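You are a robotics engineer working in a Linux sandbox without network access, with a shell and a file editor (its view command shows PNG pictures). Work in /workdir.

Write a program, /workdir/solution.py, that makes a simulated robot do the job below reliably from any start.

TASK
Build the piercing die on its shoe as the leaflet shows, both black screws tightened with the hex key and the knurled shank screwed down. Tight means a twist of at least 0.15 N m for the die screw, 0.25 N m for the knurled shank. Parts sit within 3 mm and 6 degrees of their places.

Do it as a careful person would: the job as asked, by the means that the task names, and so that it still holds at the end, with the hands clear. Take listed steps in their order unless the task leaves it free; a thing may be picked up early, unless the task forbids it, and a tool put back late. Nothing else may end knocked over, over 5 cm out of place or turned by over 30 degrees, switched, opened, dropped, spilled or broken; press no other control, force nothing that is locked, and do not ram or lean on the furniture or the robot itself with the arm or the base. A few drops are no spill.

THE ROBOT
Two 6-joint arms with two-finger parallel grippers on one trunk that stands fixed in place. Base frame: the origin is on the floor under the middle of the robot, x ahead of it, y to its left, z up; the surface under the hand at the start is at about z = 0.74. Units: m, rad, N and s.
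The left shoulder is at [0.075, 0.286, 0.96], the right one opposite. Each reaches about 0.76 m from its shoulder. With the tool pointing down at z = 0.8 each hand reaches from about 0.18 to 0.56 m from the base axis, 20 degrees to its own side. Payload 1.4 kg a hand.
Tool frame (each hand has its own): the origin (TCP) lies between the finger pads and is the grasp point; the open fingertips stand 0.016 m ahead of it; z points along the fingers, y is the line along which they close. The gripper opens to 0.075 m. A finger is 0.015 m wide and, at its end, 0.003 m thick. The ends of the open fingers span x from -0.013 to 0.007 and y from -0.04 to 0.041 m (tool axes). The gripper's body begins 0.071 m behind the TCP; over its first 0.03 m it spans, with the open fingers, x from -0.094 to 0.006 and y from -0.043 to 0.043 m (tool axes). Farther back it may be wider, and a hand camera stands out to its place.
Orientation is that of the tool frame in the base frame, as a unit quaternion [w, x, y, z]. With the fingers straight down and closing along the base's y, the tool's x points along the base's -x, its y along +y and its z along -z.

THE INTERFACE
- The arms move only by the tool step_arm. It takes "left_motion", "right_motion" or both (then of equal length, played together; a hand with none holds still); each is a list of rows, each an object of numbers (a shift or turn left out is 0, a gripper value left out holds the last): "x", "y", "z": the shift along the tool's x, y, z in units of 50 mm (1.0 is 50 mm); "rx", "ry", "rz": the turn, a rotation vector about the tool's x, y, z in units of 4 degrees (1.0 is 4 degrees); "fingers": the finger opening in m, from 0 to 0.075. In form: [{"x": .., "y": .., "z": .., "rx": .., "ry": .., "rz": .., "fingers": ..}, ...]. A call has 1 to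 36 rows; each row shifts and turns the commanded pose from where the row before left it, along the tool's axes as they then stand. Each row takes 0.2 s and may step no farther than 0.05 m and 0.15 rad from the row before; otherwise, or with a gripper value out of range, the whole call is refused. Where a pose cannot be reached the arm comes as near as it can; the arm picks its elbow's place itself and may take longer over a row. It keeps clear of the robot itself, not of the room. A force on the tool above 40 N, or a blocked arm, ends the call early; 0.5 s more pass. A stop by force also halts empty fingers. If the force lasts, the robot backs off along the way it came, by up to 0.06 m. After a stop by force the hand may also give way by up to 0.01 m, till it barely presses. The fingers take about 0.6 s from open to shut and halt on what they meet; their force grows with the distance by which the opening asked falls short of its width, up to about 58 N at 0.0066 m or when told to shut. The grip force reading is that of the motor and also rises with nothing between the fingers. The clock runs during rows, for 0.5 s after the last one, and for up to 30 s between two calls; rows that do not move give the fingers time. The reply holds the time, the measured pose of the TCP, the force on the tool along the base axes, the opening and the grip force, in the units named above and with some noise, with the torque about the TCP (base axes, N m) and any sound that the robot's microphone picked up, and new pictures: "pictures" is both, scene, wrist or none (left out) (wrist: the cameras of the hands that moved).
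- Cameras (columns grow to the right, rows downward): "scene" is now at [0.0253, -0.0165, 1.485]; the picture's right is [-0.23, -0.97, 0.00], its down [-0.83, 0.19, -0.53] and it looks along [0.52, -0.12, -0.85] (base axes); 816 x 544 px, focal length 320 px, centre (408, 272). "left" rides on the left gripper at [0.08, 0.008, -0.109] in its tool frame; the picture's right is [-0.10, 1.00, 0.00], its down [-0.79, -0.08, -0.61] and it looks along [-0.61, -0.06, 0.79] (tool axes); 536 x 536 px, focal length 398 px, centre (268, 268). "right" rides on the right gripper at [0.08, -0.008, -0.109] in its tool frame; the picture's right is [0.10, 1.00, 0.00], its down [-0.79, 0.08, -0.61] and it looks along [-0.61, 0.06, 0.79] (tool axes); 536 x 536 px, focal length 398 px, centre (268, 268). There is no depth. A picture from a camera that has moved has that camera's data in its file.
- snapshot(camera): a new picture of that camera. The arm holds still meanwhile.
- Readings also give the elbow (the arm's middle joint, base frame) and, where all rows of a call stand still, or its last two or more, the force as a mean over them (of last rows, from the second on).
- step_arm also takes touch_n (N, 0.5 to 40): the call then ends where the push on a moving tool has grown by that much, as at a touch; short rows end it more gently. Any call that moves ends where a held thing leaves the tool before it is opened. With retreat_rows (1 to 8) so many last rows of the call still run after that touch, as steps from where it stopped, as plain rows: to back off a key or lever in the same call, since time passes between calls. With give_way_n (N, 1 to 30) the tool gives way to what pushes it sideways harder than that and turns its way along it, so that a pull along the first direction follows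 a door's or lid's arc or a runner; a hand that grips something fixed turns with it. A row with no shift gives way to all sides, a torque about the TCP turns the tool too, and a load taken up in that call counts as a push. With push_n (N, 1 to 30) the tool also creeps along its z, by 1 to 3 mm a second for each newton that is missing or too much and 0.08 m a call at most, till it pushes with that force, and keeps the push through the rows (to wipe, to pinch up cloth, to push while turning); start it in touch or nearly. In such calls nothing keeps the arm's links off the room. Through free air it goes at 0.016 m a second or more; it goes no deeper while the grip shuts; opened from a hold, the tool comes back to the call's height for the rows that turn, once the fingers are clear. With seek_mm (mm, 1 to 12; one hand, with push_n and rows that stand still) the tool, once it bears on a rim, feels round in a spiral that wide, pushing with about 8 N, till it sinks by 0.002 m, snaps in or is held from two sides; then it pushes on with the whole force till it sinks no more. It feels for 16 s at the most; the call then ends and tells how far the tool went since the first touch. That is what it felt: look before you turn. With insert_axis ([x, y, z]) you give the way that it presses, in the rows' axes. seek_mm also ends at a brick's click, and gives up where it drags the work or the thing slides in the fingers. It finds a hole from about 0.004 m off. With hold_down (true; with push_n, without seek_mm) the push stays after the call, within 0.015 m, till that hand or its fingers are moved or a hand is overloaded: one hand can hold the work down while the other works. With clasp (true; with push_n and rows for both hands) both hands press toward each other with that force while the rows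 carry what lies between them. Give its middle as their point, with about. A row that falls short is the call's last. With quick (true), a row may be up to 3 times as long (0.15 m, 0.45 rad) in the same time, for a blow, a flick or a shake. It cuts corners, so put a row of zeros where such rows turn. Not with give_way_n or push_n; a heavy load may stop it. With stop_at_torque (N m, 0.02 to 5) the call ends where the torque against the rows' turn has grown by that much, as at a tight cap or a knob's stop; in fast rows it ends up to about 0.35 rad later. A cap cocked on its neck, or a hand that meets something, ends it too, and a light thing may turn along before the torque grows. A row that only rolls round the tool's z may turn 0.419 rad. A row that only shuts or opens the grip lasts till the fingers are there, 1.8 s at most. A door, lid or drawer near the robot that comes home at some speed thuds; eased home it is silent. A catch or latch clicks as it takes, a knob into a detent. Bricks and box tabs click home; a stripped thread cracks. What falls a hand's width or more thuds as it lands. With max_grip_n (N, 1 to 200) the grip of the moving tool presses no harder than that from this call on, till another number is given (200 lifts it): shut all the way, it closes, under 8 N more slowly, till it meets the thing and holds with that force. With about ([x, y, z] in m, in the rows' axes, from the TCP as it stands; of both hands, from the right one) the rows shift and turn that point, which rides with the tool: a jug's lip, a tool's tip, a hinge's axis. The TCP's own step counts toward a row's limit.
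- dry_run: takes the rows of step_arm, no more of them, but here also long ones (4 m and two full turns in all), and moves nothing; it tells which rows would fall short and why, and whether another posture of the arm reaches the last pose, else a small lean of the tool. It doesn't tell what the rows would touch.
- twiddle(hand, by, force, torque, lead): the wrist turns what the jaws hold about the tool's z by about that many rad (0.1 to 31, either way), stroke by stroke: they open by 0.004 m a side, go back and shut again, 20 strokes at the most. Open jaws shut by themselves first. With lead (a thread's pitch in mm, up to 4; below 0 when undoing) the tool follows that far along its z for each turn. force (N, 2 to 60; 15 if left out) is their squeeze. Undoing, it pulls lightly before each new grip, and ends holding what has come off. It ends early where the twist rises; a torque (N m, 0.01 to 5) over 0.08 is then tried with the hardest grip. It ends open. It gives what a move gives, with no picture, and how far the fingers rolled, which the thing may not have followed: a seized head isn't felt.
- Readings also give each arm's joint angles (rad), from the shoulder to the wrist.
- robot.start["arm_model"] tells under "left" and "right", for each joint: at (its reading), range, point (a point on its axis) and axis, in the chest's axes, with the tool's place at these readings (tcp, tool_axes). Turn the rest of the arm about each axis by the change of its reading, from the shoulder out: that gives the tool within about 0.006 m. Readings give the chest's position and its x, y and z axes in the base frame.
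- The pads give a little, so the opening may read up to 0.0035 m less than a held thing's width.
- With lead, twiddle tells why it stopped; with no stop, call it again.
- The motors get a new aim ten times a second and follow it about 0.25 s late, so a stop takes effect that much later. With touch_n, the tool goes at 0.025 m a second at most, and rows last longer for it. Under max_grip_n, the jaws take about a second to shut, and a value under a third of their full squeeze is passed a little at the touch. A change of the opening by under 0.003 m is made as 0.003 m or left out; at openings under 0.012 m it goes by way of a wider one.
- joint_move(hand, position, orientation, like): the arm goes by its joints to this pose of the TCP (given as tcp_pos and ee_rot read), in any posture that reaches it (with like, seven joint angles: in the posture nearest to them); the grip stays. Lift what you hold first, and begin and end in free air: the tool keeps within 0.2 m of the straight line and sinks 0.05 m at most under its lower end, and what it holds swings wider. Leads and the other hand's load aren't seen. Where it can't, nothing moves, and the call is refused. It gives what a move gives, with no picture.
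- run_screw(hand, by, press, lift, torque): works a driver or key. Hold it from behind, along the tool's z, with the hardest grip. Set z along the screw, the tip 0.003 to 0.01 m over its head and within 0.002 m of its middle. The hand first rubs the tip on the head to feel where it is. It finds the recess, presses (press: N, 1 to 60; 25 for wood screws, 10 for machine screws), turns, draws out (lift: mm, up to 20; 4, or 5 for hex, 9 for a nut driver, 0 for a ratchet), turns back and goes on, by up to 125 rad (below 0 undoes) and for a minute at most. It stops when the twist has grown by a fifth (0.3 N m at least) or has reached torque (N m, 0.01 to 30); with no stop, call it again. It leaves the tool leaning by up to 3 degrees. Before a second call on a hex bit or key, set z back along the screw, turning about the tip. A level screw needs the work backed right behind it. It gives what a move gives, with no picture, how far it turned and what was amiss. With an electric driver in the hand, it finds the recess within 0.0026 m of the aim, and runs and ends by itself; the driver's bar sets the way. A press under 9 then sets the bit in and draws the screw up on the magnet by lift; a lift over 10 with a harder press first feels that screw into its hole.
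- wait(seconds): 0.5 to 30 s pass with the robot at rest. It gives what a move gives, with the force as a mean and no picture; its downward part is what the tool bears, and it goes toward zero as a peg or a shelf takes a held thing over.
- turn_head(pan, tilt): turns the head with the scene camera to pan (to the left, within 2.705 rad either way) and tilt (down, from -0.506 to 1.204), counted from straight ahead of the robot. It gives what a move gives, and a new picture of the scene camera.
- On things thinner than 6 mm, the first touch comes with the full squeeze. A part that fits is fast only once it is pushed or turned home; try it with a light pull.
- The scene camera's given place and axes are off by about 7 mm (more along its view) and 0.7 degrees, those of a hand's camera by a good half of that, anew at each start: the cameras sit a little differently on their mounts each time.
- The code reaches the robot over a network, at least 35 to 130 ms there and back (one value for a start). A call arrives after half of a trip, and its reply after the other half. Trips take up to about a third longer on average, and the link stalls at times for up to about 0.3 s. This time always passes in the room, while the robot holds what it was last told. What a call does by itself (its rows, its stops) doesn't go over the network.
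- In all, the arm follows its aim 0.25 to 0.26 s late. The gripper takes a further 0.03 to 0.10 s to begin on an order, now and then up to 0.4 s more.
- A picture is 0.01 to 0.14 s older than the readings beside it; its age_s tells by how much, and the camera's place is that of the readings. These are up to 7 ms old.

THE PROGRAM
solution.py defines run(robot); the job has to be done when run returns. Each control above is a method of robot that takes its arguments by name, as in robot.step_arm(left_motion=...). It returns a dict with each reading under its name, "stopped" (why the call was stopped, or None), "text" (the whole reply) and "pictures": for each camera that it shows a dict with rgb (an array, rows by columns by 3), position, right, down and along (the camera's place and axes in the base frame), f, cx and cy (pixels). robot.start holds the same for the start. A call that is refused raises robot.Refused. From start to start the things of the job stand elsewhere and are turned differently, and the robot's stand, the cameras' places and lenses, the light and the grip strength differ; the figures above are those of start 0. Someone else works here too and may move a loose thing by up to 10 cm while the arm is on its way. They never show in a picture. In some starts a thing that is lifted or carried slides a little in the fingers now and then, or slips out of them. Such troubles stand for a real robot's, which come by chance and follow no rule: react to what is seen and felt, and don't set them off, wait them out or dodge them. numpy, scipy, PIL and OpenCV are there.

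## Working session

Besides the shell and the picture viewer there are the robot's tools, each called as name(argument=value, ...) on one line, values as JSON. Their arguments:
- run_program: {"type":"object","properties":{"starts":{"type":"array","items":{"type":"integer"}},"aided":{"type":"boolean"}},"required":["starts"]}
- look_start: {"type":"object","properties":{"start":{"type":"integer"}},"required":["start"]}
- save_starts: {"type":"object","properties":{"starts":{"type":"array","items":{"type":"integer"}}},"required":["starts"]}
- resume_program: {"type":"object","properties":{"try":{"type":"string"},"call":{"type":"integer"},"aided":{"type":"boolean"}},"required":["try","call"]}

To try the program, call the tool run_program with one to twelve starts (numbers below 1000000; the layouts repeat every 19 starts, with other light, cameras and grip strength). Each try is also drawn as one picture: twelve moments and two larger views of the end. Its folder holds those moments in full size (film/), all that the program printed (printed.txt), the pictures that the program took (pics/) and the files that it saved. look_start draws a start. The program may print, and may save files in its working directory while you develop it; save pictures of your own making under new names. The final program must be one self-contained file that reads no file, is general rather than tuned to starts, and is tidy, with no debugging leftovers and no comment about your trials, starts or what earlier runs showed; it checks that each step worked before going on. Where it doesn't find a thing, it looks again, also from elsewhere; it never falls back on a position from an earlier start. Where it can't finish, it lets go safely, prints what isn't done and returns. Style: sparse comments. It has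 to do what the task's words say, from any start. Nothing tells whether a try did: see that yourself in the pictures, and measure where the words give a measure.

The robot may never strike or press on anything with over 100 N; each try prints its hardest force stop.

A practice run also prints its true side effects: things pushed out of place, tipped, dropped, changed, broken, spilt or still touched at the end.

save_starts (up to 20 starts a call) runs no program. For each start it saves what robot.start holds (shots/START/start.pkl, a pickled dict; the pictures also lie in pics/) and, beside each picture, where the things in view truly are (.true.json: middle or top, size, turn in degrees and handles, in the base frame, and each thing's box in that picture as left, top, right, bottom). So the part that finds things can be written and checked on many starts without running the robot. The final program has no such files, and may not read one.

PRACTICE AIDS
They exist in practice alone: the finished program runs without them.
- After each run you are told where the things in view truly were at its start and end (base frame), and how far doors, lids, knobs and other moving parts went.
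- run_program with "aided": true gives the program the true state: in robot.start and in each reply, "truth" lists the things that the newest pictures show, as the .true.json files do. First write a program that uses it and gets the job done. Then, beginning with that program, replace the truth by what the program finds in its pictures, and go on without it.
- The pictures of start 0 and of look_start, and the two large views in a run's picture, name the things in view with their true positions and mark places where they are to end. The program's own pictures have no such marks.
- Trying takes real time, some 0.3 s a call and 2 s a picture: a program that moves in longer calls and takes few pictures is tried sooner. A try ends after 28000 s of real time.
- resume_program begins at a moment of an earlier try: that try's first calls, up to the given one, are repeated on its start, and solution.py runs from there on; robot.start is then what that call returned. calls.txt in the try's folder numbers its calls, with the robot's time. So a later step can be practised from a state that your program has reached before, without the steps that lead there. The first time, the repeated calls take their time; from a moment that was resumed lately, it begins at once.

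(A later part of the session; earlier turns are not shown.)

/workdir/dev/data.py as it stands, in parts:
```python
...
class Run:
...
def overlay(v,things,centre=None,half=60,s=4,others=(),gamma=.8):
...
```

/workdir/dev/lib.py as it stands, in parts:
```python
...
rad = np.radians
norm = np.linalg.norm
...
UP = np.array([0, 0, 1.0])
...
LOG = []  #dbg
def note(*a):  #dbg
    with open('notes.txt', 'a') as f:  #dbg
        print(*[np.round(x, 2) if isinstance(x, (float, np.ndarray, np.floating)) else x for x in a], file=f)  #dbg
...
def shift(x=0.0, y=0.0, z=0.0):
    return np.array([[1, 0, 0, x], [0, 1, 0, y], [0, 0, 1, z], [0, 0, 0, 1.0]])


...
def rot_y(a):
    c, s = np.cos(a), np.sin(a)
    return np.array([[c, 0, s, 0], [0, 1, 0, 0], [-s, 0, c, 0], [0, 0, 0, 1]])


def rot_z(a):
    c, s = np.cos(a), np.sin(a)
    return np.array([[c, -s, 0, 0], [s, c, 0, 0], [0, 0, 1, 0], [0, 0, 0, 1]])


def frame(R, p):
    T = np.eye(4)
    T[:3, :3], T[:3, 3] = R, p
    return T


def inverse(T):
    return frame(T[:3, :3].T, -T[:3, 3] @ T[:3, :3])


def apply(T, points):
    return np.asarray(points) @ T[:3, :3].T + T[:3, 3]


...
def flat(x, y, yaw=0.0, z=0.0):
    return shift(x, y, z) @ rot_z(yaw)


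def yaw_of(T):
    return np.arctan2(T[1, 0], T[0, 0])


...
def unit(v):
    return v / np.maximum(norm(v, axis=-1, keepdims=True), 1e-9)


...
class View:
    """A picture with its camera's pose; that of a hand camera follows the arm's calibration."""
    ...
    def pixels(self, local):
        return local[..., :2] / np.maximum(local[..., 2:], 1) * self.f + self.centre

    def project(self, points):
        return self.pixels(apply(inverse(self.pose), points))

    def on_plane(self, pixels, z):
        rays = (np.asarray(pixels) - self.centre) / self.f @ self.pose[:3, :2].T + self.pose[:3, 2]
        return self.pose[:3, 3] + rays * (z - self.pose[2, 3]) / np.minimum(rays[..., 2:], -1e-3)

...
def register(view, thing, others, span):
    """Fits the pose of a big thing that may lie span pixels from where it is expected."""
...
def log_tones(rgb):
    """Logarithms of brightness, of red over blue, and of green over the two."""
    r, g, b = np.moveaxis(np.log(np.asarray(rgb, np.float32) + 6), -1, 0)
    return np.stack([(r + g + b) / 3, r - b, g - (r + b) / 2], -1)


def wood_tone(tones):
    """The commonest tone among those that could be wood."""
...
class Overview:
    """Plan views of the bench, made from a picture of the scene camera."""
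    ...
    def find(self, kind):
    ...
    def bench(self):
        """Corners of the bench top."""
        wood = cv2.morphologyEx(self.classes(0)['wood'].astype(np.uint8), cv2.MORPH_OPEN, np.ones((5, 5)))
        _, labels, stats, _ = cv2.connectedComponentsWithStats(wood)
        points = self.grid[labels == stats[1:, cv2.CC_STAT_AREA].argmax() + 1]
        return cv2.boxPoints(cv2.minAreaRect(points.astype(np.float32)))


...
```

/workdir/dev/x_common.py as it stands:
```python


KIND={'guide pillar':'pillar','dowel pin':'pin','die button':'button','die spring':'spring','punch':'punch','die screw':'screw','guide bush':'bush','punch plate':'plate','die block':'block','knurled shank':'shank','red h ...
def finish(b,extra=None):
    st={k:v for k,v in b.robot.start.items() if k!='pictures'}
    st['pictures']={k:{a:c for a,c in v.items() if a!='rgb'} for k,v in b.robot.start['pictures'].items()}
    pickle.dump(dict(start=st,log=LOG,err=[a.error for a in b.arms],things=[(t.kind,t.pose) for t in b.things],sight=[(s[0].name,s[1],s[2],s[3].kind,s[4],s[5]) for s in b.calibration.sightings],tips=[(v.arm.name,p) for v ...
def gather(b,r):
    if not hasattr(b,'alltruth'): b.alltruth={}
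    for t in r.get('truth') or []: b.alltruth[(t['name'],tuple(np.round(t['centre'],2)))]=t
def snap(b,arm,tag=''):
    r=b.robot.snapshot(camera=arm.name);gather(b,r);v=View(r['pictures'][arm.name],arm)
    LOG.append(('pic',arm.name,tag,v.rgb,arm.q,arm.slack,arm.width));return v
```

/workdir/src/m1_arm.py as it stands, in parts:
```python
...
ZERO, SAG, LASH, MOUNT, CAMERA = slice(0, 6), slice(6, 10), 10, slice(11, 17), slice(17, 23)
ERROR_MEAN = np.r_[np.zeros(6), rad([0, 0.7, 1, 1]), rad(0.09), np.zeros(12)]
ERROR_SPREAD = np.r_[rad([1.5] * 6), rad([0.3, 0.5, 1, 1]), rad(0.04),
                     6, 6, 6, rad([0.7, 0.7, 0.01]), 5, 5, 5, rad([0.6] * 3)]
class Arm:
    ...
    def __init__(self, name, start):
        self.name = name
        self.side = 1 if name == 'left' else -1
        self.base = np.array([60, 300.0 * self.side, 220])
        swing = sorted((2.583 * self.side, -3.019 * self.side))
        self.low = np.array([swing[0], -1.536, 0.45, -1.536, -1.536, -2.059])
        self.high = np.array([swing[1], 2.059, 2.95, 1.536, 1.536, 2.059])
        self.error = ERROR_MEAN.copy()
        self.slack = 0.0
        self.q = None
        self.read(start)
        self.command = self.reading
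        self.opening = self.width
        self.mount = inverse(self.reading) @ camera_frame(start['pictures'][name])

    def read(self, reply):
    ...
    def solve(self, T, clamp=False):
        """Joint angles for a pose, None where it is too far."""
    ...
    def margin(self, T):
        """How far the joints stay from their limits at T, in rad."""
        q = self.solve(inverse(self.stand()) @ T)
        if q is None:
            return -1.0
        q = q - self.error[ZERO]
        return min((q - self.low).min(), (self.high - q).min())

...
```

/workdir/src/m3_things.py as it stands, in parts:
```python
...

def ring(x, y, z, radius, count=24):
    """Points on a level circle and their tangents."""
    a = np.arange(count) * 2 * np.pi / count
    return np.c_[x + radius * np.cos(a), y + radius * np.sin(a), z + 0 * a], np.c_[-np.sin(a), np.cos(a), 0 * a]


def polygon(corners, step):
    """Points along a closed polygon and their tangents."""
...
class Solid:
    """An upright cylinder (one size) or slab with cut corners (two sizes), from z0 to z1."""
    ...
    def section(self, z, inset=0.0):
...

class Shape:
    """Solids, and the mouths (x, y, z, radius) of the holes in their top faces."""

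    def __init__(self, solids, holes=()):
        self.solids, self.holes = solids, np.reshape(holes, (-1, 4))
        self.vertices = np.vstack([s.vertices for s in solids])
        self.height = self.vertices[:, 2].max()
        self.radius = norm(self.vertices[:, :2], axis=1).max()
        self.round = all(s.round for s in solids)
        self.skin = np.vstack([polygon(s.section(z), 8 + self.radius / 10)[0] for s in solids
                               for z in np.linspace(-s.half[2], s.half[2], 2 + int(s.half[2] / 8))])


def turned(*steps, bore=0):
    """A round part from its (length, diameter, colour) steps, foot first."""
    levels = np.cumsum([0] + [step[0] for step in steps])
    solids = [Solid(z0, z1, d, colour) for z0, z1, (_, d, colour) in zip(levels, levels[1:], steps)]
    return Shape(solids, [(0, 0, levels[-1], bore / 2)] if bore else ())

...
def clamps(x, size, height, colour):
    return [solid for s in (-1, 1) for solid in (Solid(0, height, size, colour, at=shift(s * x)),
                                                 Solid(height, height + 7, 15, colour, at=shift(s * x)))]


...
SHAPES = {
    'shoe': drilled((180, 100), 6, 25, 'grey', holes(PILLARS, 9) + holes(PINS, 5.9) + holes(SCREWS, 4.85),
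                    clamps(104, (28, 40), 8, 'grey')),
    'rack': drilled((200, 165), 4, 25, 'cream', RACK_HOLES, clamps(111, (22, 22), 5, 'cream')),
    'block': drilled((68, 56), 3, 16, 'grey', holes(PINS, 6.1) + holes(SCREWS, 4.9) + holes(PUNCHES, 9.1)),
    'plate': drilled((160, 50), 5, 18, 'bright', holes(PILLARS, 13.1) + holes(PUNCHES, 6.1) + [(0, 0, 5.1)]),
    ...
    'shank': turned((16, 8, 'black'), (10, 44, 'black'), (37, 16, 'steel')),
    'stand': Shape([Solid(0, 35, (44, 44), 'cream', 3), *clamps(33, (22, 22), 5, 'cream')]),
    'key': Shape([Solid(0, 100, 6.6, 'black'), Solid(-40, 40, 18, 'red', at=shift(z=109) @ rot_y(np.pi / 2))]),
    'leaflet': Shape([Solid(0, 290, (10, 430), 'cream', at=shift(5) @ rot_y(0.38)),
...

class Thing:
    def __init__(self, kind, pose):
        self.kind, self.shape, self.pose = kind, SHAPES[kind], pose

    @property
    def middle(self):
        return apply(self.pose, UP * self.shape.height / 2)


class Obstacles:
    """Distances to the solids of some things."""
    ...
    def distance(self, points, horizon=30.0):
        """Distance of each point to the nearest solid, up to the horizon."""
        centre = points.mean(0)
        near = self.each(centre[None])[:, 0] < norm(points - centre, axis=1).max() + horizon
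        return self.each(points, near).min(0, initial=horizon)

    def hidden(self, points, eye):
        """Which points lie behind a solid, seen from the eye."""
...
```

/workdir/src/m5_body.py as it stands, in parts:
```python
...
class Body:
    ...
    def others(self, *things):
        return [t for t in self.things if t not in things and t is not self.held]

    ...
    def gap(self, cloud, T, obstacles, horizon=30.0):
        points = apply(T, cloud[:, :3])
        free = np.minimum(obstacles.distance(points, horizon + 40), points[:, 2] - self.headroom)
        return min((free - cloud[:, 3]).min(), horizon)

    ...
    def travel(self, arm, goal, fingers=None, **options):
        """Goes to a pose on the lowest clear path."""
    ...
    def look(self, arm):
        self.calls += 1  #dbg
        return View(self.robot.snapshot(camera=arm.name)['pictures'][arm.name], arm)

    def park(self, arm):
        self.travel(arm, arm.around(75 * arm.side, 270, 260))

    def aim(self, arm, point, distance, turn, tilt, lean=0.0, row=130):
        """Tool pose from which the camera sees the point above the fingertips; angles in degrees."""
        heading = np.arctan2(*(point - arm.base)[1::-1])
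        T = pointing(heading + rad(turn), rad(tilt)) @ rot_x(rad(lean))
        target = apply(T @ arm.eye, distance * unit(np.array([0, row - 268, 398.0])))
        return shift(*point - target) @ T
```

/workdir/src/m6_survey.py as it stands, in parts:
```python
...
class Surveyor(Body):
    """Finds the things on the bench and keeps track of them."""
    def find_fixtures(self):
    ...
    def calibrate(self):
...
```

View /workdir/v/a.png

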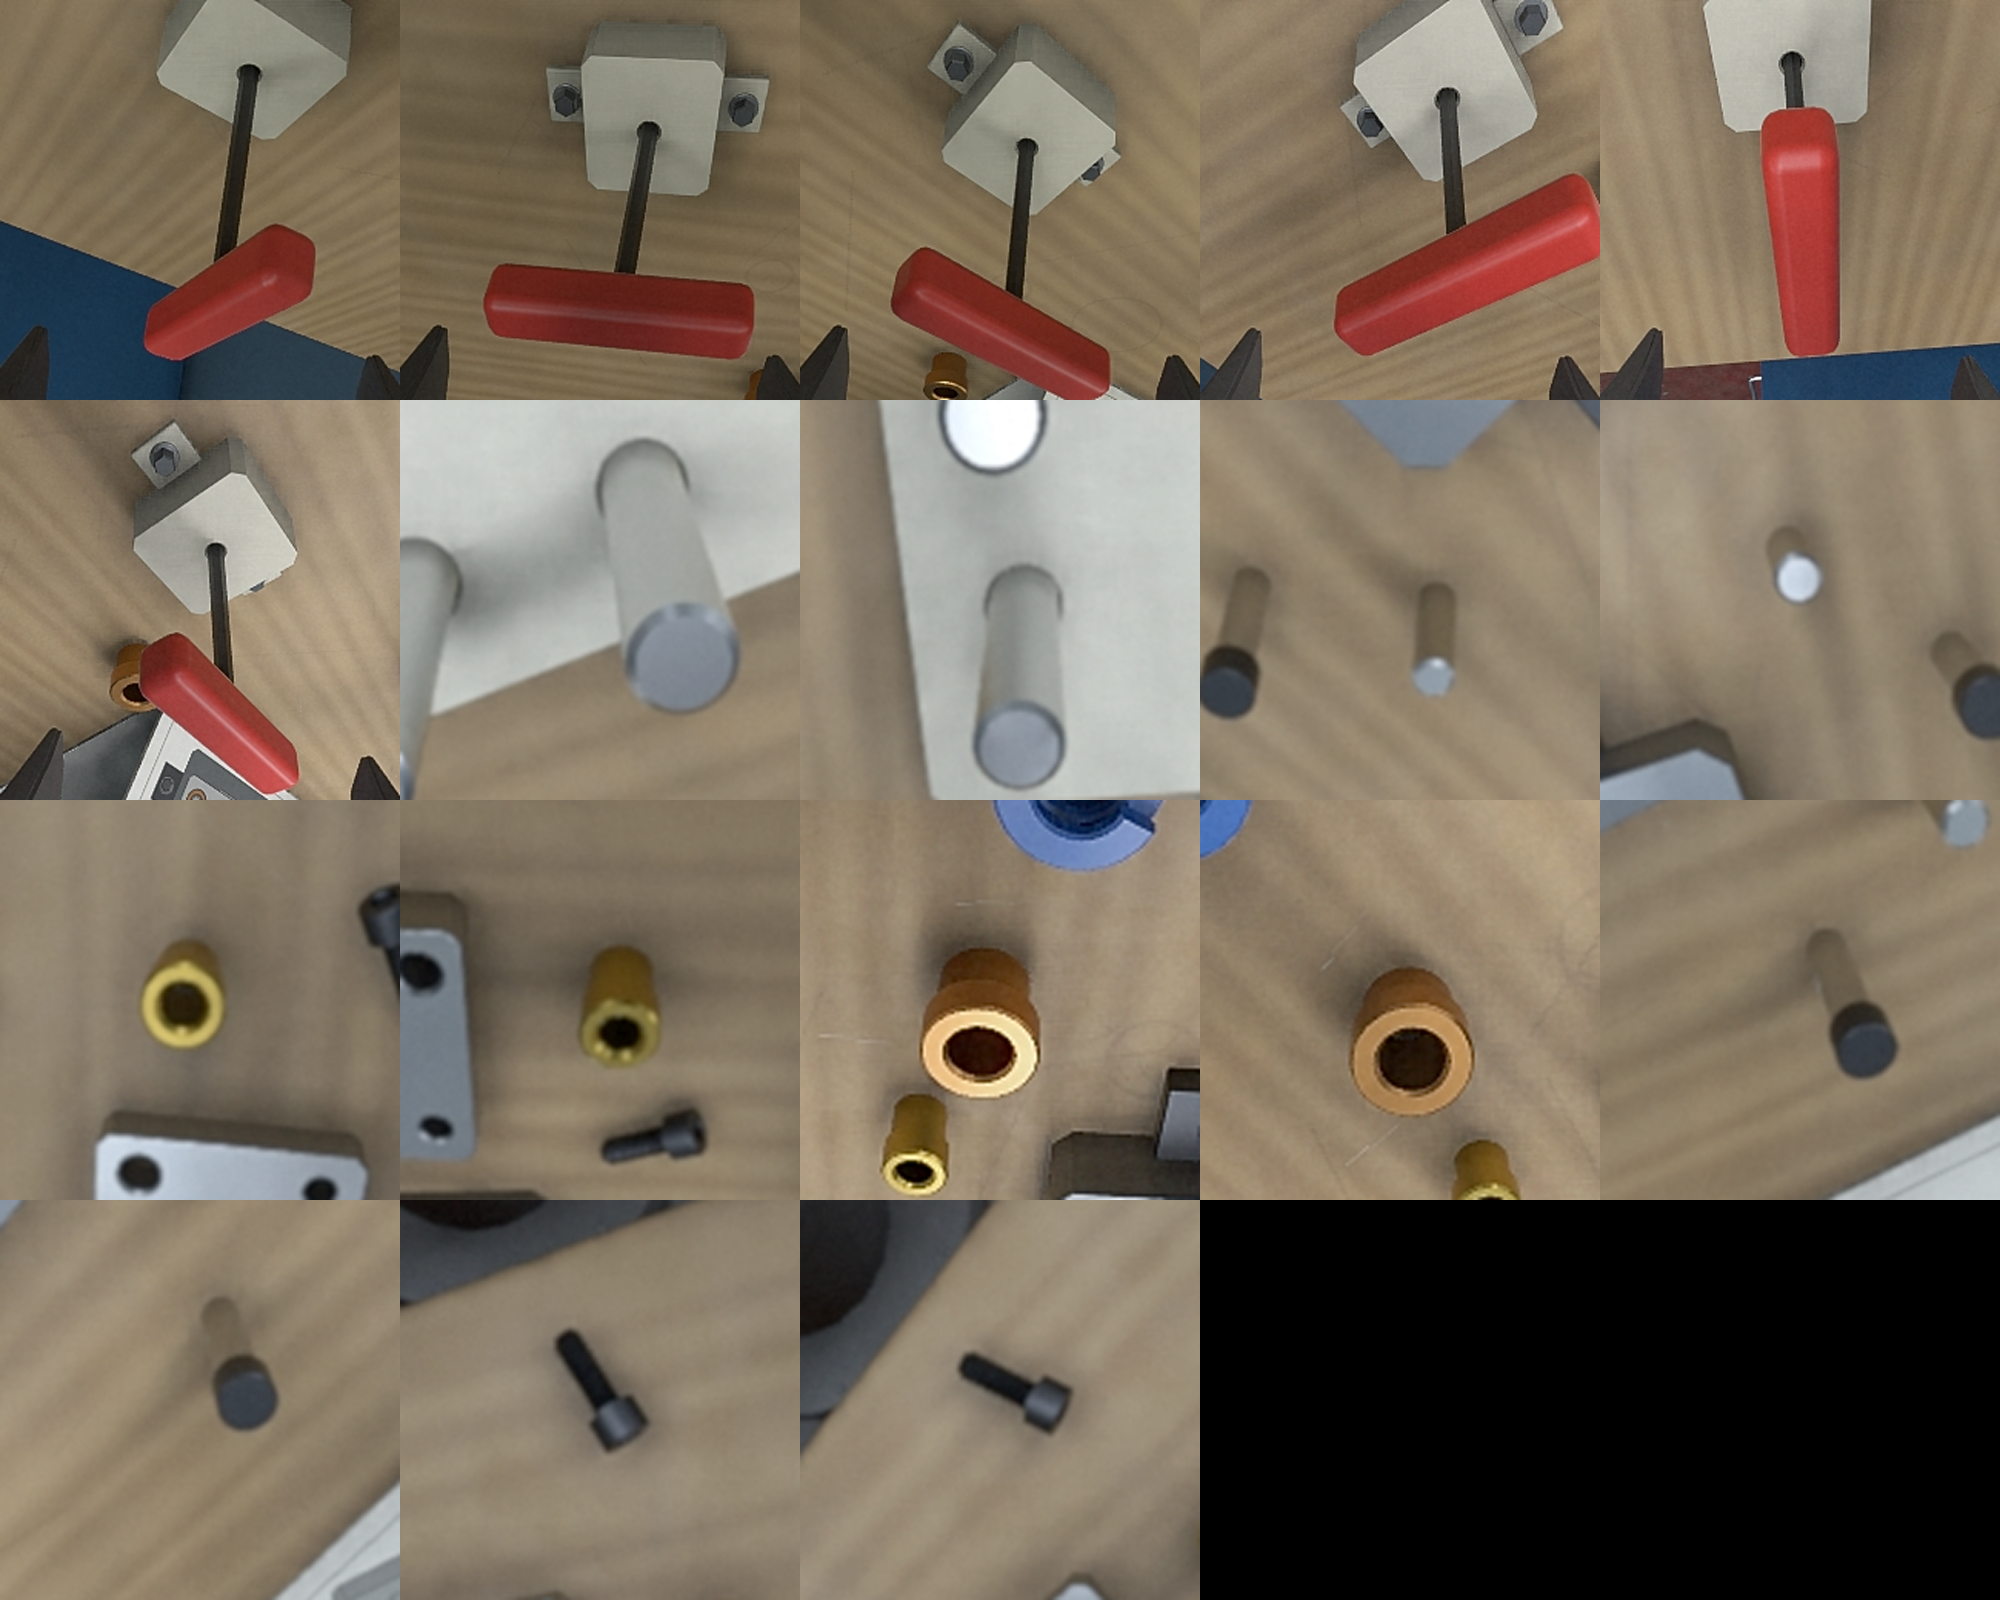

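```bash
cd /workdir
python - <<'E'
s=open('/workdir/src/m1_arm.py').read()
s=s.replace("rad([0, 0.7, 1, 1]), rad(0.09), np.zeros(12)]","rad([0.05, 0.22, 0.4, 1.5]), rad(0.07), np.zeros(12)]")
s=s.replace("rad([1.5] * 6), rad([0.3, 0.5, 1, 1]), rad(0.04)","rad([1.8] * 6), rad([0.1, 0.15, 0.4, 0.8]), rad(0.03)")
open('/workdir/src/m1_arm.py','w').write(s)
s=open('/workdir/src/m3_things.py').read()
s=s.replace("""class Shape:
""","""    def surface(self, step):
        \"\"\"Points on the solid, and their normals times the area that each stands for.\"\"\"
        a, b, h = self.half
        levels = max(round(2 * h / step), 2)
        points, normals = [], []
        for z in ((np.arange(levels) + 0.5) / levels * 2 - 1) * h:
            around, tangents = polygon(self.section(z), step)
            points.append(around)
            normals.append(np.cross(tangents, self.pose[:3, 2]) * norm(np.diff(around, axis=0), axis=1).max() * 2 * h / levels)
        fine = min(step * 0.7, a / 2.6)
        x, y = np.meshgrid(*(np.arange(0.5 - round(w / fine), round(w / fine)) * w / round(w / fine) for w in (a, b)))
        inside = np.hypot(x, y) < a if self.round else abs(x) + abs(y) < a + b - self.corner
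        for s in (-1, 1):
            points.append(apply(self.pose, np.c_[x[inside], y[inside], np.full(inside.sum(), s * h)]))
            normals.append(np.tile(s * self.pose[:3, 2] * 4 * a * b / x.size, (inside.sum(), 1)))
        return np.vstack(points), np.vstack(normals)


class Shape:
""").replace("\n\n\n    def surface","\n\n    def surface")
s=s.replace("""                               for z in np.linspace(-s.half[2], s.half[2], 2 + int(s.half[2] / 8))])
""","""                               for z in np.linspace(-s.half[2], s.half[2], 2 + int(s.half[2] / 8))])
        faces = [s.surface(1.6 + (self.radius + self.height / 4) / 14) for s in solids]
        self.points, self.normals = (np.vstack(column) for column in zip(*faces))
        self.colours = np.repeat([COLOURS.index(s.colour) for s in solids], [len(f[0]) for f in faces])
        for x, y, z, radius in self.holes:
            mouth = (norm(self.points[:, :2] - (x, y), axis=1) < radius) & (self.normals[:, 2] != 0)
            self.colours[mouth] = COLOURS.index('hole')
""")
s=s.replace("""def ring(x""","""COLOURS = ['steel', 'black', 'brass', 'bronze', 'blue', 'grey', 'bright', 'hole', 'cream', 'red']


def ring(x""")
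s=s.replace("""class Thing:""","""PARTS = {'pin': 2, 'block': 1, 'button': 2, 'screw': 2, 'pillar': 2, 'spring': 2, 'plate': 1, 'bush': 2, 'punch': 2,
         'shank': 1}
# How far from upright a part comes to rest on a flat top, in degrees.
RESTS = {'pin': (0, 90), 'block': (0,), 'button': (0, 85, 180), 'screw': (81, 180), 'pillar': (90,),
         'spring': (0, 90), 'plate': (0,), 'bush': (0, 81, 180), 'punch': (0, 87), 'shank': (108,)}


def resting(kind, tilt):
    \"\"\"Pose of a part that rests at the origin.\"\"\"
    T = rot_y(rad(tilt)) @ shift(z=-SHAPES[kind].height / 2)
    return shift(z=-apply(T, SHAPES[kind].vertices)[:, 2].min()) @ T


class Thing:""")
s=s.replace("Solid(-40, 40, 18, 'red', at=shift(z=109) @ rot_y(np.pi / 2))","Solid(100, 118, (80, 18), 'red', 2, 2)")
s=s.replace("Solid(0, 35, (44, 44), 'cream', 3), *clamps(33, (22, 22), 5, 'cream')])","Solid(0, 35, (50, 50), 'cream', 3, 0.3), *clamps(35, (20, 20), 4, 'cream')])")
open('/workdir/src/m3_things.py','w').write(s)
E
cat > src/m4d_parts.py <<'E'


# ---------------------------------------------------------------- recognising parts

# Tones relative to the wood, as mixtures of (weight, mean, spread). Each colour has two looks: where it
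# mirrors the room and where it mirrors the bench.
BACKGROUND = [(0.8, (0, 0, 0), (0.08, 0.05, 0.025)), (0.2, (-0.2, 0, 0), (0.2, 0.08, 0.04))]
LOOKS = {
    'steel': ([(1, (0.1, -0.55, -0.05), (0.4, 0.25, 0.07))], [(1, (-0.2, 0.0, 0), (0.17, 0.1, 0.04))]),
    'black': ([(1, (-0.9, -0.6, -0.05), (0.45, 0.2, 0.08))], [(1, (-1.3, -0.3, 0), (0.4, 0.25, 0.08))]),
    'brass': ([(1, (-0.3, 0.7, 0.3), (0.45, 0.35, 0.14))], [(1, (-0.7, 1.1, 0.35), (0.3, 0.4, 0.15))]),
    'bronze': ([(1, (-0.3, 0.6, 0), (0.45, 0.35, 0.09))], [(1, (-0.8, 1.2, 0), (0.3, 0.4, 0.12))]),
    'blue': ([(1, (-0.4, -1.7, 0), (0.6, 0.4, 0.15))], [(1, (-0.9, -1.6, 0), (0.6, 0.4, 0.15))]),
    'grey': ([(1, (-0.1, -0.65, -0.03), (0.35, 0.13, 0.05))], [(1, (-0.7, -0.2, 0), (0.3, 0.2, 0.05))]),
    'bright': ([(1, (0.4, -0.6, -0.03), (0.3, 0.13, 0.05))], [(1, (-0.3, -0.1, 0), (0.25, 0.15, 0.05))]),
    'hole': ([(1, (-1, 0, 0), (0.7, 0.5, 0.15))],) * 2,
    'cream': ([(1, (0.4, -0.4, 0), (0.2, 0.1, 0.05))], [(1, (0, -0.3, 0), (0.25, 0.15, 0.05))]),
    'red': ([(1, (-0.5, 0.9, -0.7), (0.35, 0.4, 0.2))],) * 2,
}
TONE_LOW, TONE_STEP, TONE_BINS = np.array([-2.8, -3.0, -1.3]), np.array([0.08, 0.05, 0.03]), (52, 110, 75)


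def tone_index(tones):
    bins = np.clip((tones - TONE_LOW) / TONE_STEP + 0.5, 0, np.subtract(TONE_BINS, 1)).astype(np.int32)
    return (bins[..., 0] * TONE_BINS[1] + bins[..., 1]) * TONE_BINS[2] + bins[..., 2]


def likelihood_table(mixture, floor):
    table = np.full(TONE_BINS, floor)
    for weight, mean, spread in mixture:
        a, b, c = (np.exp(-0.5 * ((low + step * np.arange(n) - m) / s) ** 2) / s / 2.507
                   for low, step, n, m, s in zip(TONE_LOW, TONE_STEP, TONE_BINS, mean, spread))
        table += weight * a[:, None, None] * b[:, None] * c
    return np.log(table).ravel().astype(np.float32)


EMPTY = likelihood_table(BACKGROUND, 0.03)
TABLES = np.array([likelihood_table(look, 0.02) for colour in COLOURS for look in LOOKS[colour]])
USUAL = np.array([np.exp(t) @ np.clip(t - EMPTY, -4, 4) / np.exp(t).sum() for t in TABLES]).clip(0.1)


class Evidence:
    """For each pixel of a view: how much likelier it shows a part's colour than the bare top behind it."""

    def __init__(self, view, bench, things):
        self.view = view
        tones = log_tones(view.image)
        labels = np.zeros(view.free.shape, np.uint8)
        x, y = np.meshgrid(*(np.arange(n, dtype=np.float32) for n in labels.shape[::-1]))
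        ground = (view.on_plane(np.dstack([x, y]), 0)[..., :2] - bench[0]) @ np.linalg.inv(bench[[1, 3]] - bench[0])
        labels[((ground > 0.012) & (ground < 0.988)).all(-1)] = 1
        for number, thing in enumerate(sorted(things, key=lambda t: t.kind not in ('shoe', 'rack')), 2):
            for solid in thing.shape.solids:
                self.paint(labels, apply(thing.pose, solid.vertices), 0, 3)
            if thing.kind in ('shoe', 'rack'):
                slab = thing.shape.solids[0]
                self.paint(labels, apply(thing.pose, slab.section(slab.half[2], 4)), number, 0)
                for x, y, z, radius in thing.shape.holes:
                    self.paint(labels, apply(thing.pose, ring(x, y, z, radius + 1)[0]), 0, 2)
        labels *= view.free
        small, few = tones[2::4, 2::4], labels[2::4, 2::4]
        if (few == 1).sum() > 1500 or view.arm.wood is None:
            tone = wood_tone(small[few == 1])
            view.arm.wood = view.arm.wood if tone is None else tone
        wood = self.local_tone(small, few == 1, view.arm.wood if view.arm.wood is not None else (4.8, 0.6, 0.05))
        behind = wood.copy()
        for number in np.unique(few[few > 1]):
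            there = labels == number
            behind[there] = self.local_tone(small, few == number, np.median(small[few == number], 0))[there]
        self.index = tone_index(tones - wood)
        self.empty = EMPTY[tone_index(tones - behind)].astype(np.float16)
        self.valid = labels > 0

    def local_tone(self, small, chosen, usual):
        change = small - usual
        weight = (chosen & (abs(change) < (0.6, 0.25, 0.1)).all(-1)).astype(np.float32)
        mean = cv2.GaussianBlur(change * weight[..., None], (0, 0), 7) / (cv2.GaussianBlur(weight, (0, 0), 7)[..., None] + 0.02)
        return cv2.resize((mean + usual).astype(np.float32), self.view.free.shape[::-1])

    def paint(self, image, points, value, border):
        local = apply(inverse(self.view.pose), points)
        ahead, behind = local[local[:, 2] >= 20], local[local[:, 2] < 20]
        if len(ahead):
            cut = [a + (b - a) * (a[2] - 20) / (a[2] - b[2]) for a in ahead for b in behind]
            hull = cv2.convexHull(np.round(self.view.pixels(np.vstack([ahead, *cut]))).astype(np.int32))
            cv2.fillConvexPoly(image, hull, value)
            if border:
                cv2.polylines(image, [hull], True, value, 2 * border)

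    def odds(self, looks, rows, columns):
        return np.clip(TABLES[looks, self.index[rows, columns]] - self.empty[rows, columns], -4, 4) * self.valid[rows, columns]

    def at(self, points, looks):
        """Log odds at points of the world, and whether they tell anything."""
        columns, rows = np.moveaxis(np.clip(self.view.project(points) + 0.5, 0, len(self.valid) - 1).astype(int), -1, 0)
        return self.odds(looks, rows, columns), self.valid[rows, columns]


def visible_surface(eye, thing, obstacles):
    """Points of a thing that face the eye, with their projected areas and looks."""
    points = apply(thing.pose, thing.shape.points)
    normals, to_eye = thing.shape.normals @ thing.pose[:3, :3].T, unit(eye - points)
    area = (normals * to_eye).sum(1)
    mirrored = 2 * area * normals[:, 2] / (normals ** 2).sum(1) - to_eye[:, 2]
    seen = area > 0
    seen[seen] = ~obstacles.hidden(points[seen], eye)
    return points[seen], area[seen], 2 * thing.shape.colours[seen] + (mirrored[seen] < -0.1)


class Guess:
    """A thing at a pose, weighed against the evidence of some views."""

    def __init__(self, kind, pose, evidence, others, most=5):
        self.thing, self.others = Thing(kind, pose), others
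        middle = self.thing.middle
        probes = apply(pose, self.thing.shape.points[::9])
        ranked = [(e.at(probes, 0)[1].mean() ** 2 / norm(e.view.pose[:3, 3] - middle), e) for e in evidence]
        self.evidence = [e for worth, e in sorted(ranked, key=lambda r: -r[0])[:most] if worth > 0]
        self.weigh()

    def weigh(self, moves=np.eye(4)[None], most=400):
        """Makes the best of some moves in the world."""
        obstacles = Obstacles([self.thing, *self.others])
        total, usual, cover = np.zeros((3, len(moves)))
        for e in self.evidence:
            points, area, looks = visible_surface(e.view.pose[:3, 3], self.thing, obstacles)
            stride = len(points) // most + 1
            points, area, looks = points[::stride], area[::stride] * stride, looks[::stride]
            odds, valid = e.at(points @ moves[:, :3, :3].transpose(0, 2, 1) + moves[:, None, :3, 3], looks)
            total += odds @ area
            usual += valid @ (area * USUAL[looks])
            cover += valid @ (area * USUAL[looks]) / max(area @ USUAL[looks], 1)
        best = total.argmax()
        self.thing.pose = moves[best] @ self.thing.pose
        self.cover = cover[best]
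        self.score, self.quality = total[best] / (cover[best] + 0.3), total[best] / (usual[best] + 30)
        return self

    def search(self, span, turn):
        """Slides and turns it on its support, from coarse to fine."""
        shape = self.thing.shape
        upright = shape.round and abs(self.thing.pose[2, 2]) > 0.99
        step, swivel = max(span / 4, 0.5), min(turn / 2, rad(20 if shape.round else 12))
        while step > 0.4:
            offsets = np.arange(-span, span + 0.01, step)
            yaws = [0] if upright or not turn else np.arange(-turn, turn + 1e-6, swivel)
            middle = self.thing.middle
            turns = np.array([shift(*middle) @ rot_z(yaw) @ shift(*-middle) for yaw in yaws])
            moves = np.repeat(turns, len(offsets) ** 2, 0)
            moves[:, :2, 3] += np.tile(list(product(offsets, offsets)), (len(turns), 1))
            self.weigh(moves, max(40, 15000 // len(moves)))
            span, step, turn, swivel = step, step / 2, turn and swivel, swivel / 2
        return self.weigh()


def peaks(evidence, look, z, box, blur, count):
    """Places at height z inside a box (x0, y0, x1, y1) where the views agree on a look."""
    size = (int((box[2] - box[0]) / 2), int((box[3] - box[1]) / 2))
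    total = np.zeros((*size[::-1], 2), np.float32)
    for e in evidence:
        T, view = inverse(e.view.pose) @ shift(box[0], box[1], z), e.view
        camera = np.array([[view.f, 0, view.centre[0]], [0, view.f, view.centre[1]], [0, 0, 1]])
        image = np.dstack([e.odds(look, slice(None), slice(None)), e.valid]).astype(np.float32)
        total += cv2.warpPerspective(image, camera @ T[:3, [0, 1, 3]] * (2, 2, 1), size,
                                     flags=cv2.INTER_LINEAR | cv2.WARP_INVERSE_MAP)
    mean = cv2.GaussianBlur(total[..., 0] / (total[..., 1] + 0.7), (0, 0), blur / 2)
    reach = int(blur) * 2 + 5
    rows, columns = np.nonzero((mean == cv2.dilate(mean, np.ones((reach, reach)))) & (mean > 0.25))
    order = np.argsort(-mean[rows, columns])[:count]
    return np.c_[columns[order], rows[order]] * 2 + box[:2]


def guesses(kind, evidence, things, box):
    """Likely poses of a kind of part: on the bench, on a fixed top, or in a hole of the rack."""
    shape, found = SHAPES[kind], []
    obstacles = Obstacles(things)
    for tilt in RESTS[kind]:
        thing = Thing(kind, resting(kind, tilt))
        points, area, looks = visible_surface(1000 * UP, thing, Obstacles([thing]))
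        look = np.bincount(looks, area * USUAL[looks]).argmax()
        anchor = np.average(points[looks == look], 0, area[looks == look])
        blur = np.sqrt(area[looks == look].sum()) / 3.5
        for x, y in peaks(evidence, look, anchor[2], box, blur, 5):
            span = 5 + blur / 2 + norm(anchor[:2])
            guess = Guess(kind, shift(x, y) @ thing.pose, evidence, things, 4)
            guess.search(span, np.pi if shape.round else np.pi / 2)
            if obstacles.distance(apply(guess.thing.pose, shape.skin)).min() > -3:
                found.append(guess)
    for rack in (t for t in things if t.kind == 'rack' and shape.round):
        foot = shape.solids[0]
        for x, y, z, radius in rack.shape.holes:
            pose = rack.pose @ shift(x, y, max(6, z - 2 * foot.half[2]))
            if foot.half[0] < radius and (pose[:2, 3] > box[:2]).all() and (pose[:2, 3] < box[2:]).all():
                guess = Guess(kind, pose, evidence, things, 4)
                if guess.quality > 0:
                    found.append(guess.search(max(radius - foot.half[0], 2), 0))
    return [g for g in found if g.quality > 0.15]


def recognise(wanted, evidence, things, box):
    """The best explanation of the evidence by the wanted numbers of parts. Uses the evidence up."""
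    candidates = [g for kind in wanted if wanted[kind] for g in guesses(kind, evidence, things, box)]
    candidates = [Guess(g.thing.kind, g.thing.pose, evidence, things, 8) for g in candidates]
    left, found = dict(wanted), []
    while candidates := [g for g in candidates if left[g.thing.kind] and g.quality > 0.25 and g.cover > 0.6]:
        best = max(candidates, key=lambda g: g.score * g.quality)
        note('  part', best.thing.kind, best.thing.middle, round(np.degrees(np.arccos(best.thing.pose[2, 2]))), best.quality, round(best.score), best.cover)  #dbg
        found.append(best.thing)
        left[best.thing.kind] -= 1
        for e in evidence:
            for solid in best.thing.shape.solids:
                e.paint(e.valid.view(np.uint8), apply(best.thing.pose, solid.vertices), 0, 2)
        taken = Obstacles([best.thing])
        candidates = [g.weigh() if norm(g.thing.middle - best.thing.middle) < 150 else g for g in candidates
                      if taken.distance(apply(g.thing.pose, g.thing.shape.skin)).min() > -1.5 and g is not best]
    return found
E
python - <<'E'
s=open('/workdir/src/m1_arm.py').read()
s=s.replace("        self.q = None\n","        self.q = self.wood = None\n")
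open('/workdir/src/m1_arm.py','w').write(s)
s=open('/workdir/src/m6_survey.py').read()
s+='''
    def map_bench(self):
        """Sets the scene picture right by the calibrated shoe and rack, and finds the rest of the fixed things."""
        seen = [register(self.scene, t, [], 24).pose[:3, 3] for t in (self.shoe, self.rack)]
        eye = self.scene.pose[:3, 3]
        turn = Rotation.align_vectors([t.pose[:3, 3] - eye for t in (self.shoe, self.rack)], np.array(seen) - eye)[0]
        self.scene.pose = frame(turn.as_matrix() @ self.scene.pose[:3, :3], eye)
        overview = Overview(self.scene)
        self.bench = overview.bench().astype(float)
        for thing in (self.key, self.leaflet):
            thing.pose = (overview.find(thing.kind) or thing).pose
        self.key.pose = flat(*self.key.pose[:2, 3], yaw_of(self.shoe.pose), 6)
        self.stand = Thing('stand', shift(z=-6) @ self.key.pose)
        self.things.append(self.stand)

    def on_bench(self, points, inset):
        outline = self.bench.astype(np.float32)
        return np.array([cv2.pointPolygonTest(outline, (float(p[0]), float(p[1])), True) > inset for p in points])

    def sweep(self, points, times=2, seed=0):
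        """Takes pictures till each point has been seen some times, from near and from different sides."""
        obstacles = Obstacles(self.others())
        random = np.random.default_rng(seed)

        def seen_from(T, arm):
            camera = T @ arm.eye
            local = apply(inverse(camera), points)
            u, v = (local[:, :2] / np.maximum(local[:, 2:], 1) * 398).T
            clear = (abs(u) < 245) & (v > -245) & ((v < -75) | (abs(u) < 80) & (v < 110))
            steep = camera[2, 3] > 0.55 * norm(local, axis=1)
            return clear & steep & (norm(local, axis=1) < 480) & ~obstacles.hidden(points, camera[:3, 3])

        choices = []
        for arm in self.arms:
            cloud = self.cloud(arm, 75)
            for point in points[random.integers(len(points), size=500)]:
                T = self.aim(arm, point, *random.uniform((260, -70, -25, -15), (460, 70, 25, 15)))
                if arm.margin(T) > 0.05 and self.gap(cloud, T, obstacles) > 15:
                    choices.append((arm, T, seen_from(T, arm)))
        need, chosen = np.full(len(points), float(times)), []
        while choices and len(chosen) < 36:
            gains = [need[c[2]].sum() for c in choices]
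            if max(gains) < 1 + len(points) / 200:
                break
            chosen.append(choices.pop(int(np.argmax(gains))))
            need = np.maximum(need - chosen[-1][2], 0)
        views = []
        for arm, T, _ in sorted(chosen, key=lambda c: (c[0].side, c[0].solve(c[1], True)[0])):
            self.use(arm)
            self.travel(arm, T, fingers=75, rest=1)
            views.append(self.look(arm))
            LOG.append(('pic', arm.name, 'sweep', views[-1].rgb, arm.q, arm.slack, arm.width))  #dbg
        note('sweep', len(points), len(views), (need > 0).sum(), (need >= times).sum())  #dbg
        return views

    def bench_points(self):
        """Places on the bench within reach and in front of the leaflet."""
        grid = np.mgrid[150:1000:30, -1100:1100:30, 15:16].reshape(3, -1).T.astype(float)
        reach = np.min([norm(grid[:, :2] - arm.base[:2], axis=1) for arm in self.arms], 0)
        return grid[self.on_bench(grid, 15) & (reach < 700) & (Obstacles(self.things).distance(grid) > 3)]
'''
open('/workdir/src/m6_survey.py','w').write(s)
s=open('/workdir/src/m5_body.py').read()
s=s.replace("""    def aim(""","""    def use(self, arm):
        \"\"\"Gets the other arm out of the way.\"\"\"
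        for other in self.arms:
            if other is not arm and other.q[0] * other.side < rad(70):
                self.park(other)

    def aim(""")
s=s.replace("""        return View(self.robot.snapshot(camera=arm.name)['pictures'][arm.name], arm)""","""        reply = self.robot.snapshot(camera=arm.name)
        gather(self, reply)  #dbg
        return View(reply['pictures'][arm.name], arm)""")
open('/workdir/src/m5_body.py','w').write(s)
s=open('/workdir/dev/x_common.py').read()
s=s.replace("extra=extra)","extra=extra,bench=getattr(b,'bench',None))")
open('/workdir/dev/x_common.py','w').write(s)
E
cat > dev/x_cal.py <<'E'


def run(robot):
    b=Surveyor(robot);b.find_fixtures();gather(b,b.reply);b.calibrate();b.map_bench()
    b.sweep(b.bench_points())
    for a in b.arms: b.park(a)
    robot.turn_head(pan=2.6,tilt=-0.4)
    finish(b)
E
python dev/build.py dev/x_common.py dev/x_cal.py
```

```text
(no output)
```

run_program(starts=[2,11,13,16,25,29], aided=true)

```text
start 2: the program ran to its end; ended at 187 s after 103 calls; force stops 0; side effects: none; picture: runs/012_start2/film.png
truly, at the start (base frame, m): guide pillar middle [0.393, 0.32, 0.801], turned -90.0 degrees; dowel pin middle [0.231, 0.273, 0.757], turned 53.0 degrees; die button middle [0.361, 0.134, 0.749], turned 57.0 degrees; die spring middle [0.341, -0.324, 0.765], turned -91.0 degrees; guide bush middle [0.2, -0.126, 0.753], turned 93.0 degrees; punch middle [0.542, 0.072, 0.764], turned -108.0 degrees; guide pillar middle [0.393, 0.27, 0.801], turned -90.0 degrees; dowel pin middle [0.272, -0.043, 0.757], turned 32.0 degrees; die button middle [0.365, 0.4, 0.752], turned 60.0 degrees; die spring middle [0.524, -0.286, 0.765], turned -66.0 degrees; guide bush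 middle [0.49, -0.11, 0.753], turned 75.0 degrees; punch middle [0.415, 0.008, 0.764], turned -28.0 degrees; die block middle [0.395, -0.191, 0.748], turned -29.0 degrees; punch plate middle [0.331, -0.423, 0.749], turned -174.0 degrees; die screw middle [0.237, -0.057, 0.745], turned -50.0 degrees; die screw middle [0.496, 0.273, 0.745], turned -112.0 degrees
truly, at the end (base frame, m): punch plate middle [0.331, -0.423, 0.749], turned -174.0 degrees; knurled shank middle [0.247, 0.439, 0.759], turned -4.0 degrees

start 11: the program ran to its end; ended at 168 s after 97 calls; force stops 0; side effects: none; picture: runs/012_start11/film.png
truly, at the start (base frame, m): guide pillar middle [0.493, 0.02, 0.801], turned -90.0 degrees; dowel pin middle [0.47, -0.145, 0.745], turned 91.0 degrees; die button middle [0.592, -0.228, 0.752], turned -157.0 degrees; die spring middle [0.593, -0.31, 0.765], turned -51.0 degrees; guide bush middle [0.563, -0.41, 0.753], turned 141.0 degrees; punch middle [0.268, -0.14, 0.764], turned -49.0 degrees; guide pillar middle [0.493, -0.03, 0.801], turned -90.0 degrees; dowel pin middle [0.273, 0.0, 0.757], turned 141.0 degrees; die button middle [0.393, -0.187, 0.752], turned 148.0 degrees; die spring middle [0.37, -0.68, 0.765], turned -109.0 degrees; guide bush middle [0.343, -0.433, 0.753], turned -73.0 degrees; punch middle [0.297, -0.04, 0.764], turned 120.0 degrees; die block middle [0.564, -0.508, 0.748], turned 109.0 degrees; punch plate middle [0.391, -0.557, 0.749], turned 34.0 degrees; die screw middle [0.33, -0.109, 0.745], turned -119.0 degrees; die screw middle [0.548, -0.164, 0.745], turned 70.0 degrees
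truly, at the end (base frame, m): die spring middle [0.37, -0.68, 0.765], turned -109.0 degrees; punch plate middle [0.391, -0.557, 0.749], turned 34.0 degrees

start 13: the program ran to its end; ended at 157 s after 105 calls; force stops 0; side effects: none; picture: runs/012_start13/film.png
truly, at the start (base frame, m): guide pillar middle [0.543, 0.37, 0.801], turned -90.0 degrees; dowel pin middle [0.65, 0.235, 0.757], turned 108.0 degrees; die button middle [0.631, 0.06, 0.752], turned -134.0 degrees; die spring middle [0.399, -0.391, 0.765], turned -151.0 degrees; guide bush middle [0.613, -0.055, 0.753], turned -33.0 degrees; punch middle [0.408, 0.469, 0.764], turned 22.0 degrees; guide pillar middle [0.543, 0.32, 0.801], turned -90.0 degrees; dowel pin middle [0.473, 0.464, 0.757], turned -170.0 degrees; die button middle [0.352, 0.273, 0.752], turned -38.0 degrees; die spring middle [0.399, -0.07, 0.765], turned -2.0 degrees; guide bush middle [0.512, -0.21, 0.753], turned -127.0 degrees; punch middle [0.627, 0.446, 0.764], turned -30.0 degrees; die block middle [0.608, -0.148, 0.748], turned -24.0 degrees; punch plate middle [0.406, -0.187, 0.749], turned 58.0 degrees; die screw middle [0.328, 0.063, 0.745], turned -149.0 degrees; die screw middle [0.576, 0.16, 0.745], turned -127.0 degrees
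truly, at the end (base frame, m): guide pillar middle [0.543, 0.37, 0.801], turned -90.0 degrees; punch middle [0.408, 0.469, 0.764], turned 22.0 degrees; dowel pin middle [0.473, 0.464, 0.757], turned -170.0 degrees; die button middle [0.352, 0.273, 0.752], turned -38.0 degrees; punch middle [0.627, 0.446, 0.764], turned -30.0 degrees; die screw middle [0.576, 0.16, 0.745], turned -127.0 degrees; knurled shank middle [0.456, 0.188, 0.758], turned 45.0 degrees

start 16: the program ran to its end; ended at 157 s after 87 calls; force stops 0; side effects: none; picture: runs/012_start16/film.png
truly, at the start (base frame, m): guide pillar middle [0.393, 0.52, 0.801], turned -90.0 degrees; dowel pin middle [0.289, 0.346, 0.757], turned 101.0 degrees; die button middle [0.442, 0.257, 0.752], turned 6.0 degrees; die spring middle [0.498, 0.075, 0.765], turned -119.0 degrees; guide bush middle [0.407, -0.101, 0.753], turned -162.0 degrees; punch middle [0.506, 0.312, 0.764], turned 8.0 degrees; guide pillar middle [0.393, 0.47, 0.801], turned -90.0 degrees; die spring middle [0.34, -0.136, 0.765], turned 28.0 degrees; guide bush middle [0.402, -0.034, 0.753], turned -63.0 degrees; die block middle [0.481, 0.16, 0.748], turned 54.0 degrees; punch plate middle [0.246, 0.025, 0.749], turned -158.0 degrees; die screw middle [0.511, 0.491, 0.745], turned 150.0 degrees; die screw middle [0.415, 0.356, 0.745], turned -21.0 degrees; knurled shank middle [0.213, 0.401, 0.759], turned 79.0 degrees; red hex key middle [0.468, -0.19, 0.805], turned -90.0 degrees; leaflet middle [0.664, 0.273, 0.873], turned -94.0 degrees
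truly, at the end (base frame, m): dowel pin middle [0.199, 0.597, 0.757], turned -177.0 degrees; die button middle [0.247, 0.655, 0.752], turned 79.0 degrees; knurled shank middle [0.213, 0.401, 0.759], turned 79.0 degrees

start 25: the program ran to its end; ended at 158 s after 89 calls; force stops 0; side effects: none; picture: runs/012_start25/film.png
truly, at the start (base frame, m): guide pillar middle [0.543, 0.27, 0.801], turned -90.0 degrees; dowel pin middle [0.603, 0.152, 0.757], turned 38.0 degrees; die button middle [0.339, 0.273, 0.752], turned -14.0 degrees; die spring middle [0.474, -0.258, 0.765], turned -132.0 degrees; guide bush middle [0.628, -0.336, 0.753], turned 16.0 degrees; punch middle [0.405, 0.367, 0.764], turned -26.0 degrees; guide pillar middle [0.543, 0.22, 0.801], turned -90.0 degrees; dowel pin middle [0.429, 0.021, 0.757], turned 0.0 degrees; die button middle [0.73, 0.241, 0.752], turned 157.0 degrees; die spring middle [0.609, -0.072, 0.765], turned -179.0 degrees; guide bush middle [0.415, -0.262, 0.753], turned 161.0 degrees; die block middle [0.629, 0.056, 0.748], turned -148.0 degrees; die screw middle [0.334, 0.219, 0.745], turned -16.0 degrees; die screw middle [0.346, 0.116, 0.745], turned 129.0 degrees; knurled shank middle [0.434, 0.142, 0.781], turned -146.0 degrees
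truly, at the end (base frame, m): guide pillar middle [0.543, 0.27, 0.801], turned -90.0 degrees; die button middle [0.339, 0.273, 0.752], turned -14.0 degrees; punch middle [0.405, 0.367, 0.764], turned -26.0 degrees; guide pillar middle [0.543, 0.22, 0.801], turned -90.0 degrees; die button middle [0.73, 0.241, 0.752], turned 157.0 degrees; die spring middle [0.609, -0.072, 0.765], turned -179.0 degrees; die block middle [0.629, 0.056, 0.748], turned -148.0 degrees; punch plate middle [0.466, -0.541, 0.749], turned -8.0 degrees; die screw middle [0.334, 0.219, 0.745], turned -16.0 degrees; die screw middle [0.346, 0.116, 0.745], turned 129.0 degrees

start 29: the program ran to its end; ended at 150 s after 89 calls; force stops 0; side effects: none; picture: runs/012_start29/film.png
truly, at the start (base frame, m): guide pillar middle [0.543, 0.22, 0.801], turned -90.0 degrees; dowel pin middle [0.587, -0.014, 0.757], turned -38.0 degrees; die button middle [0.43, -0.002, 0.752], turned 84.0 degrees; die spring middle [0.738, -0.426, 0.765], turned 32.0 degrees; guide bush middle [0.374, -0.194, 0.753], turned -37.0 degrees; punch middle [0.368, -0.015, 0.764], turned 57.0 degrees; guide pillar middle [0.543, 0.17, 0.801], turned -90.0 degrees; dowel pin middle [0.521, 0.28, 0.745], turned 91.0 degrees; die button middle [0.407, -0.113, 0.752], turned 1.0 degrees; die spring middle [0.428, -0.058, 0.765], turned 76.0 degrees; punch middle [0.556, 0.062, 0.764], turned 72.0 degrees; die block middle [0.523, -0.292, 0.748], turned -118.0 degrees; punch plate middle [0.395, -0.372, 0.749], turned 59.0 degrees; die screw middle [0.684, 0.147, 0.745], turned -37.0 degrees; die screw middle [0.587, 0.175, 0.745], turned 67.0 degrees; knurled shank middle [0.631, 0.066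, 0.759], turned 138.0 degrees
truly, at the end (base frame, m): guide pillar middle [0.543, 0.22, 0.801], turned -90.0 degrees; dowel pin middle [0.587, -0.014, 0.757], turned -38.0 degrees; guide pillar middle [0.543, 0.17, 0.801], turned -90.0 degrees; dowel pin middle [0.521, 0.28, 0.745], turned 91.0 degrees; punch middle [0.556, 0.062, 0.764], turned 72.0 degrees; die screw middle [0.684, 0.147, 0.745], turned -37.0 degrees; die screw middle [0.587, 0.175, 0.745], turned 67.0 degrees; knurled shank middle [0.631, 0.066, 0.759], turned 138.0 degrees
```

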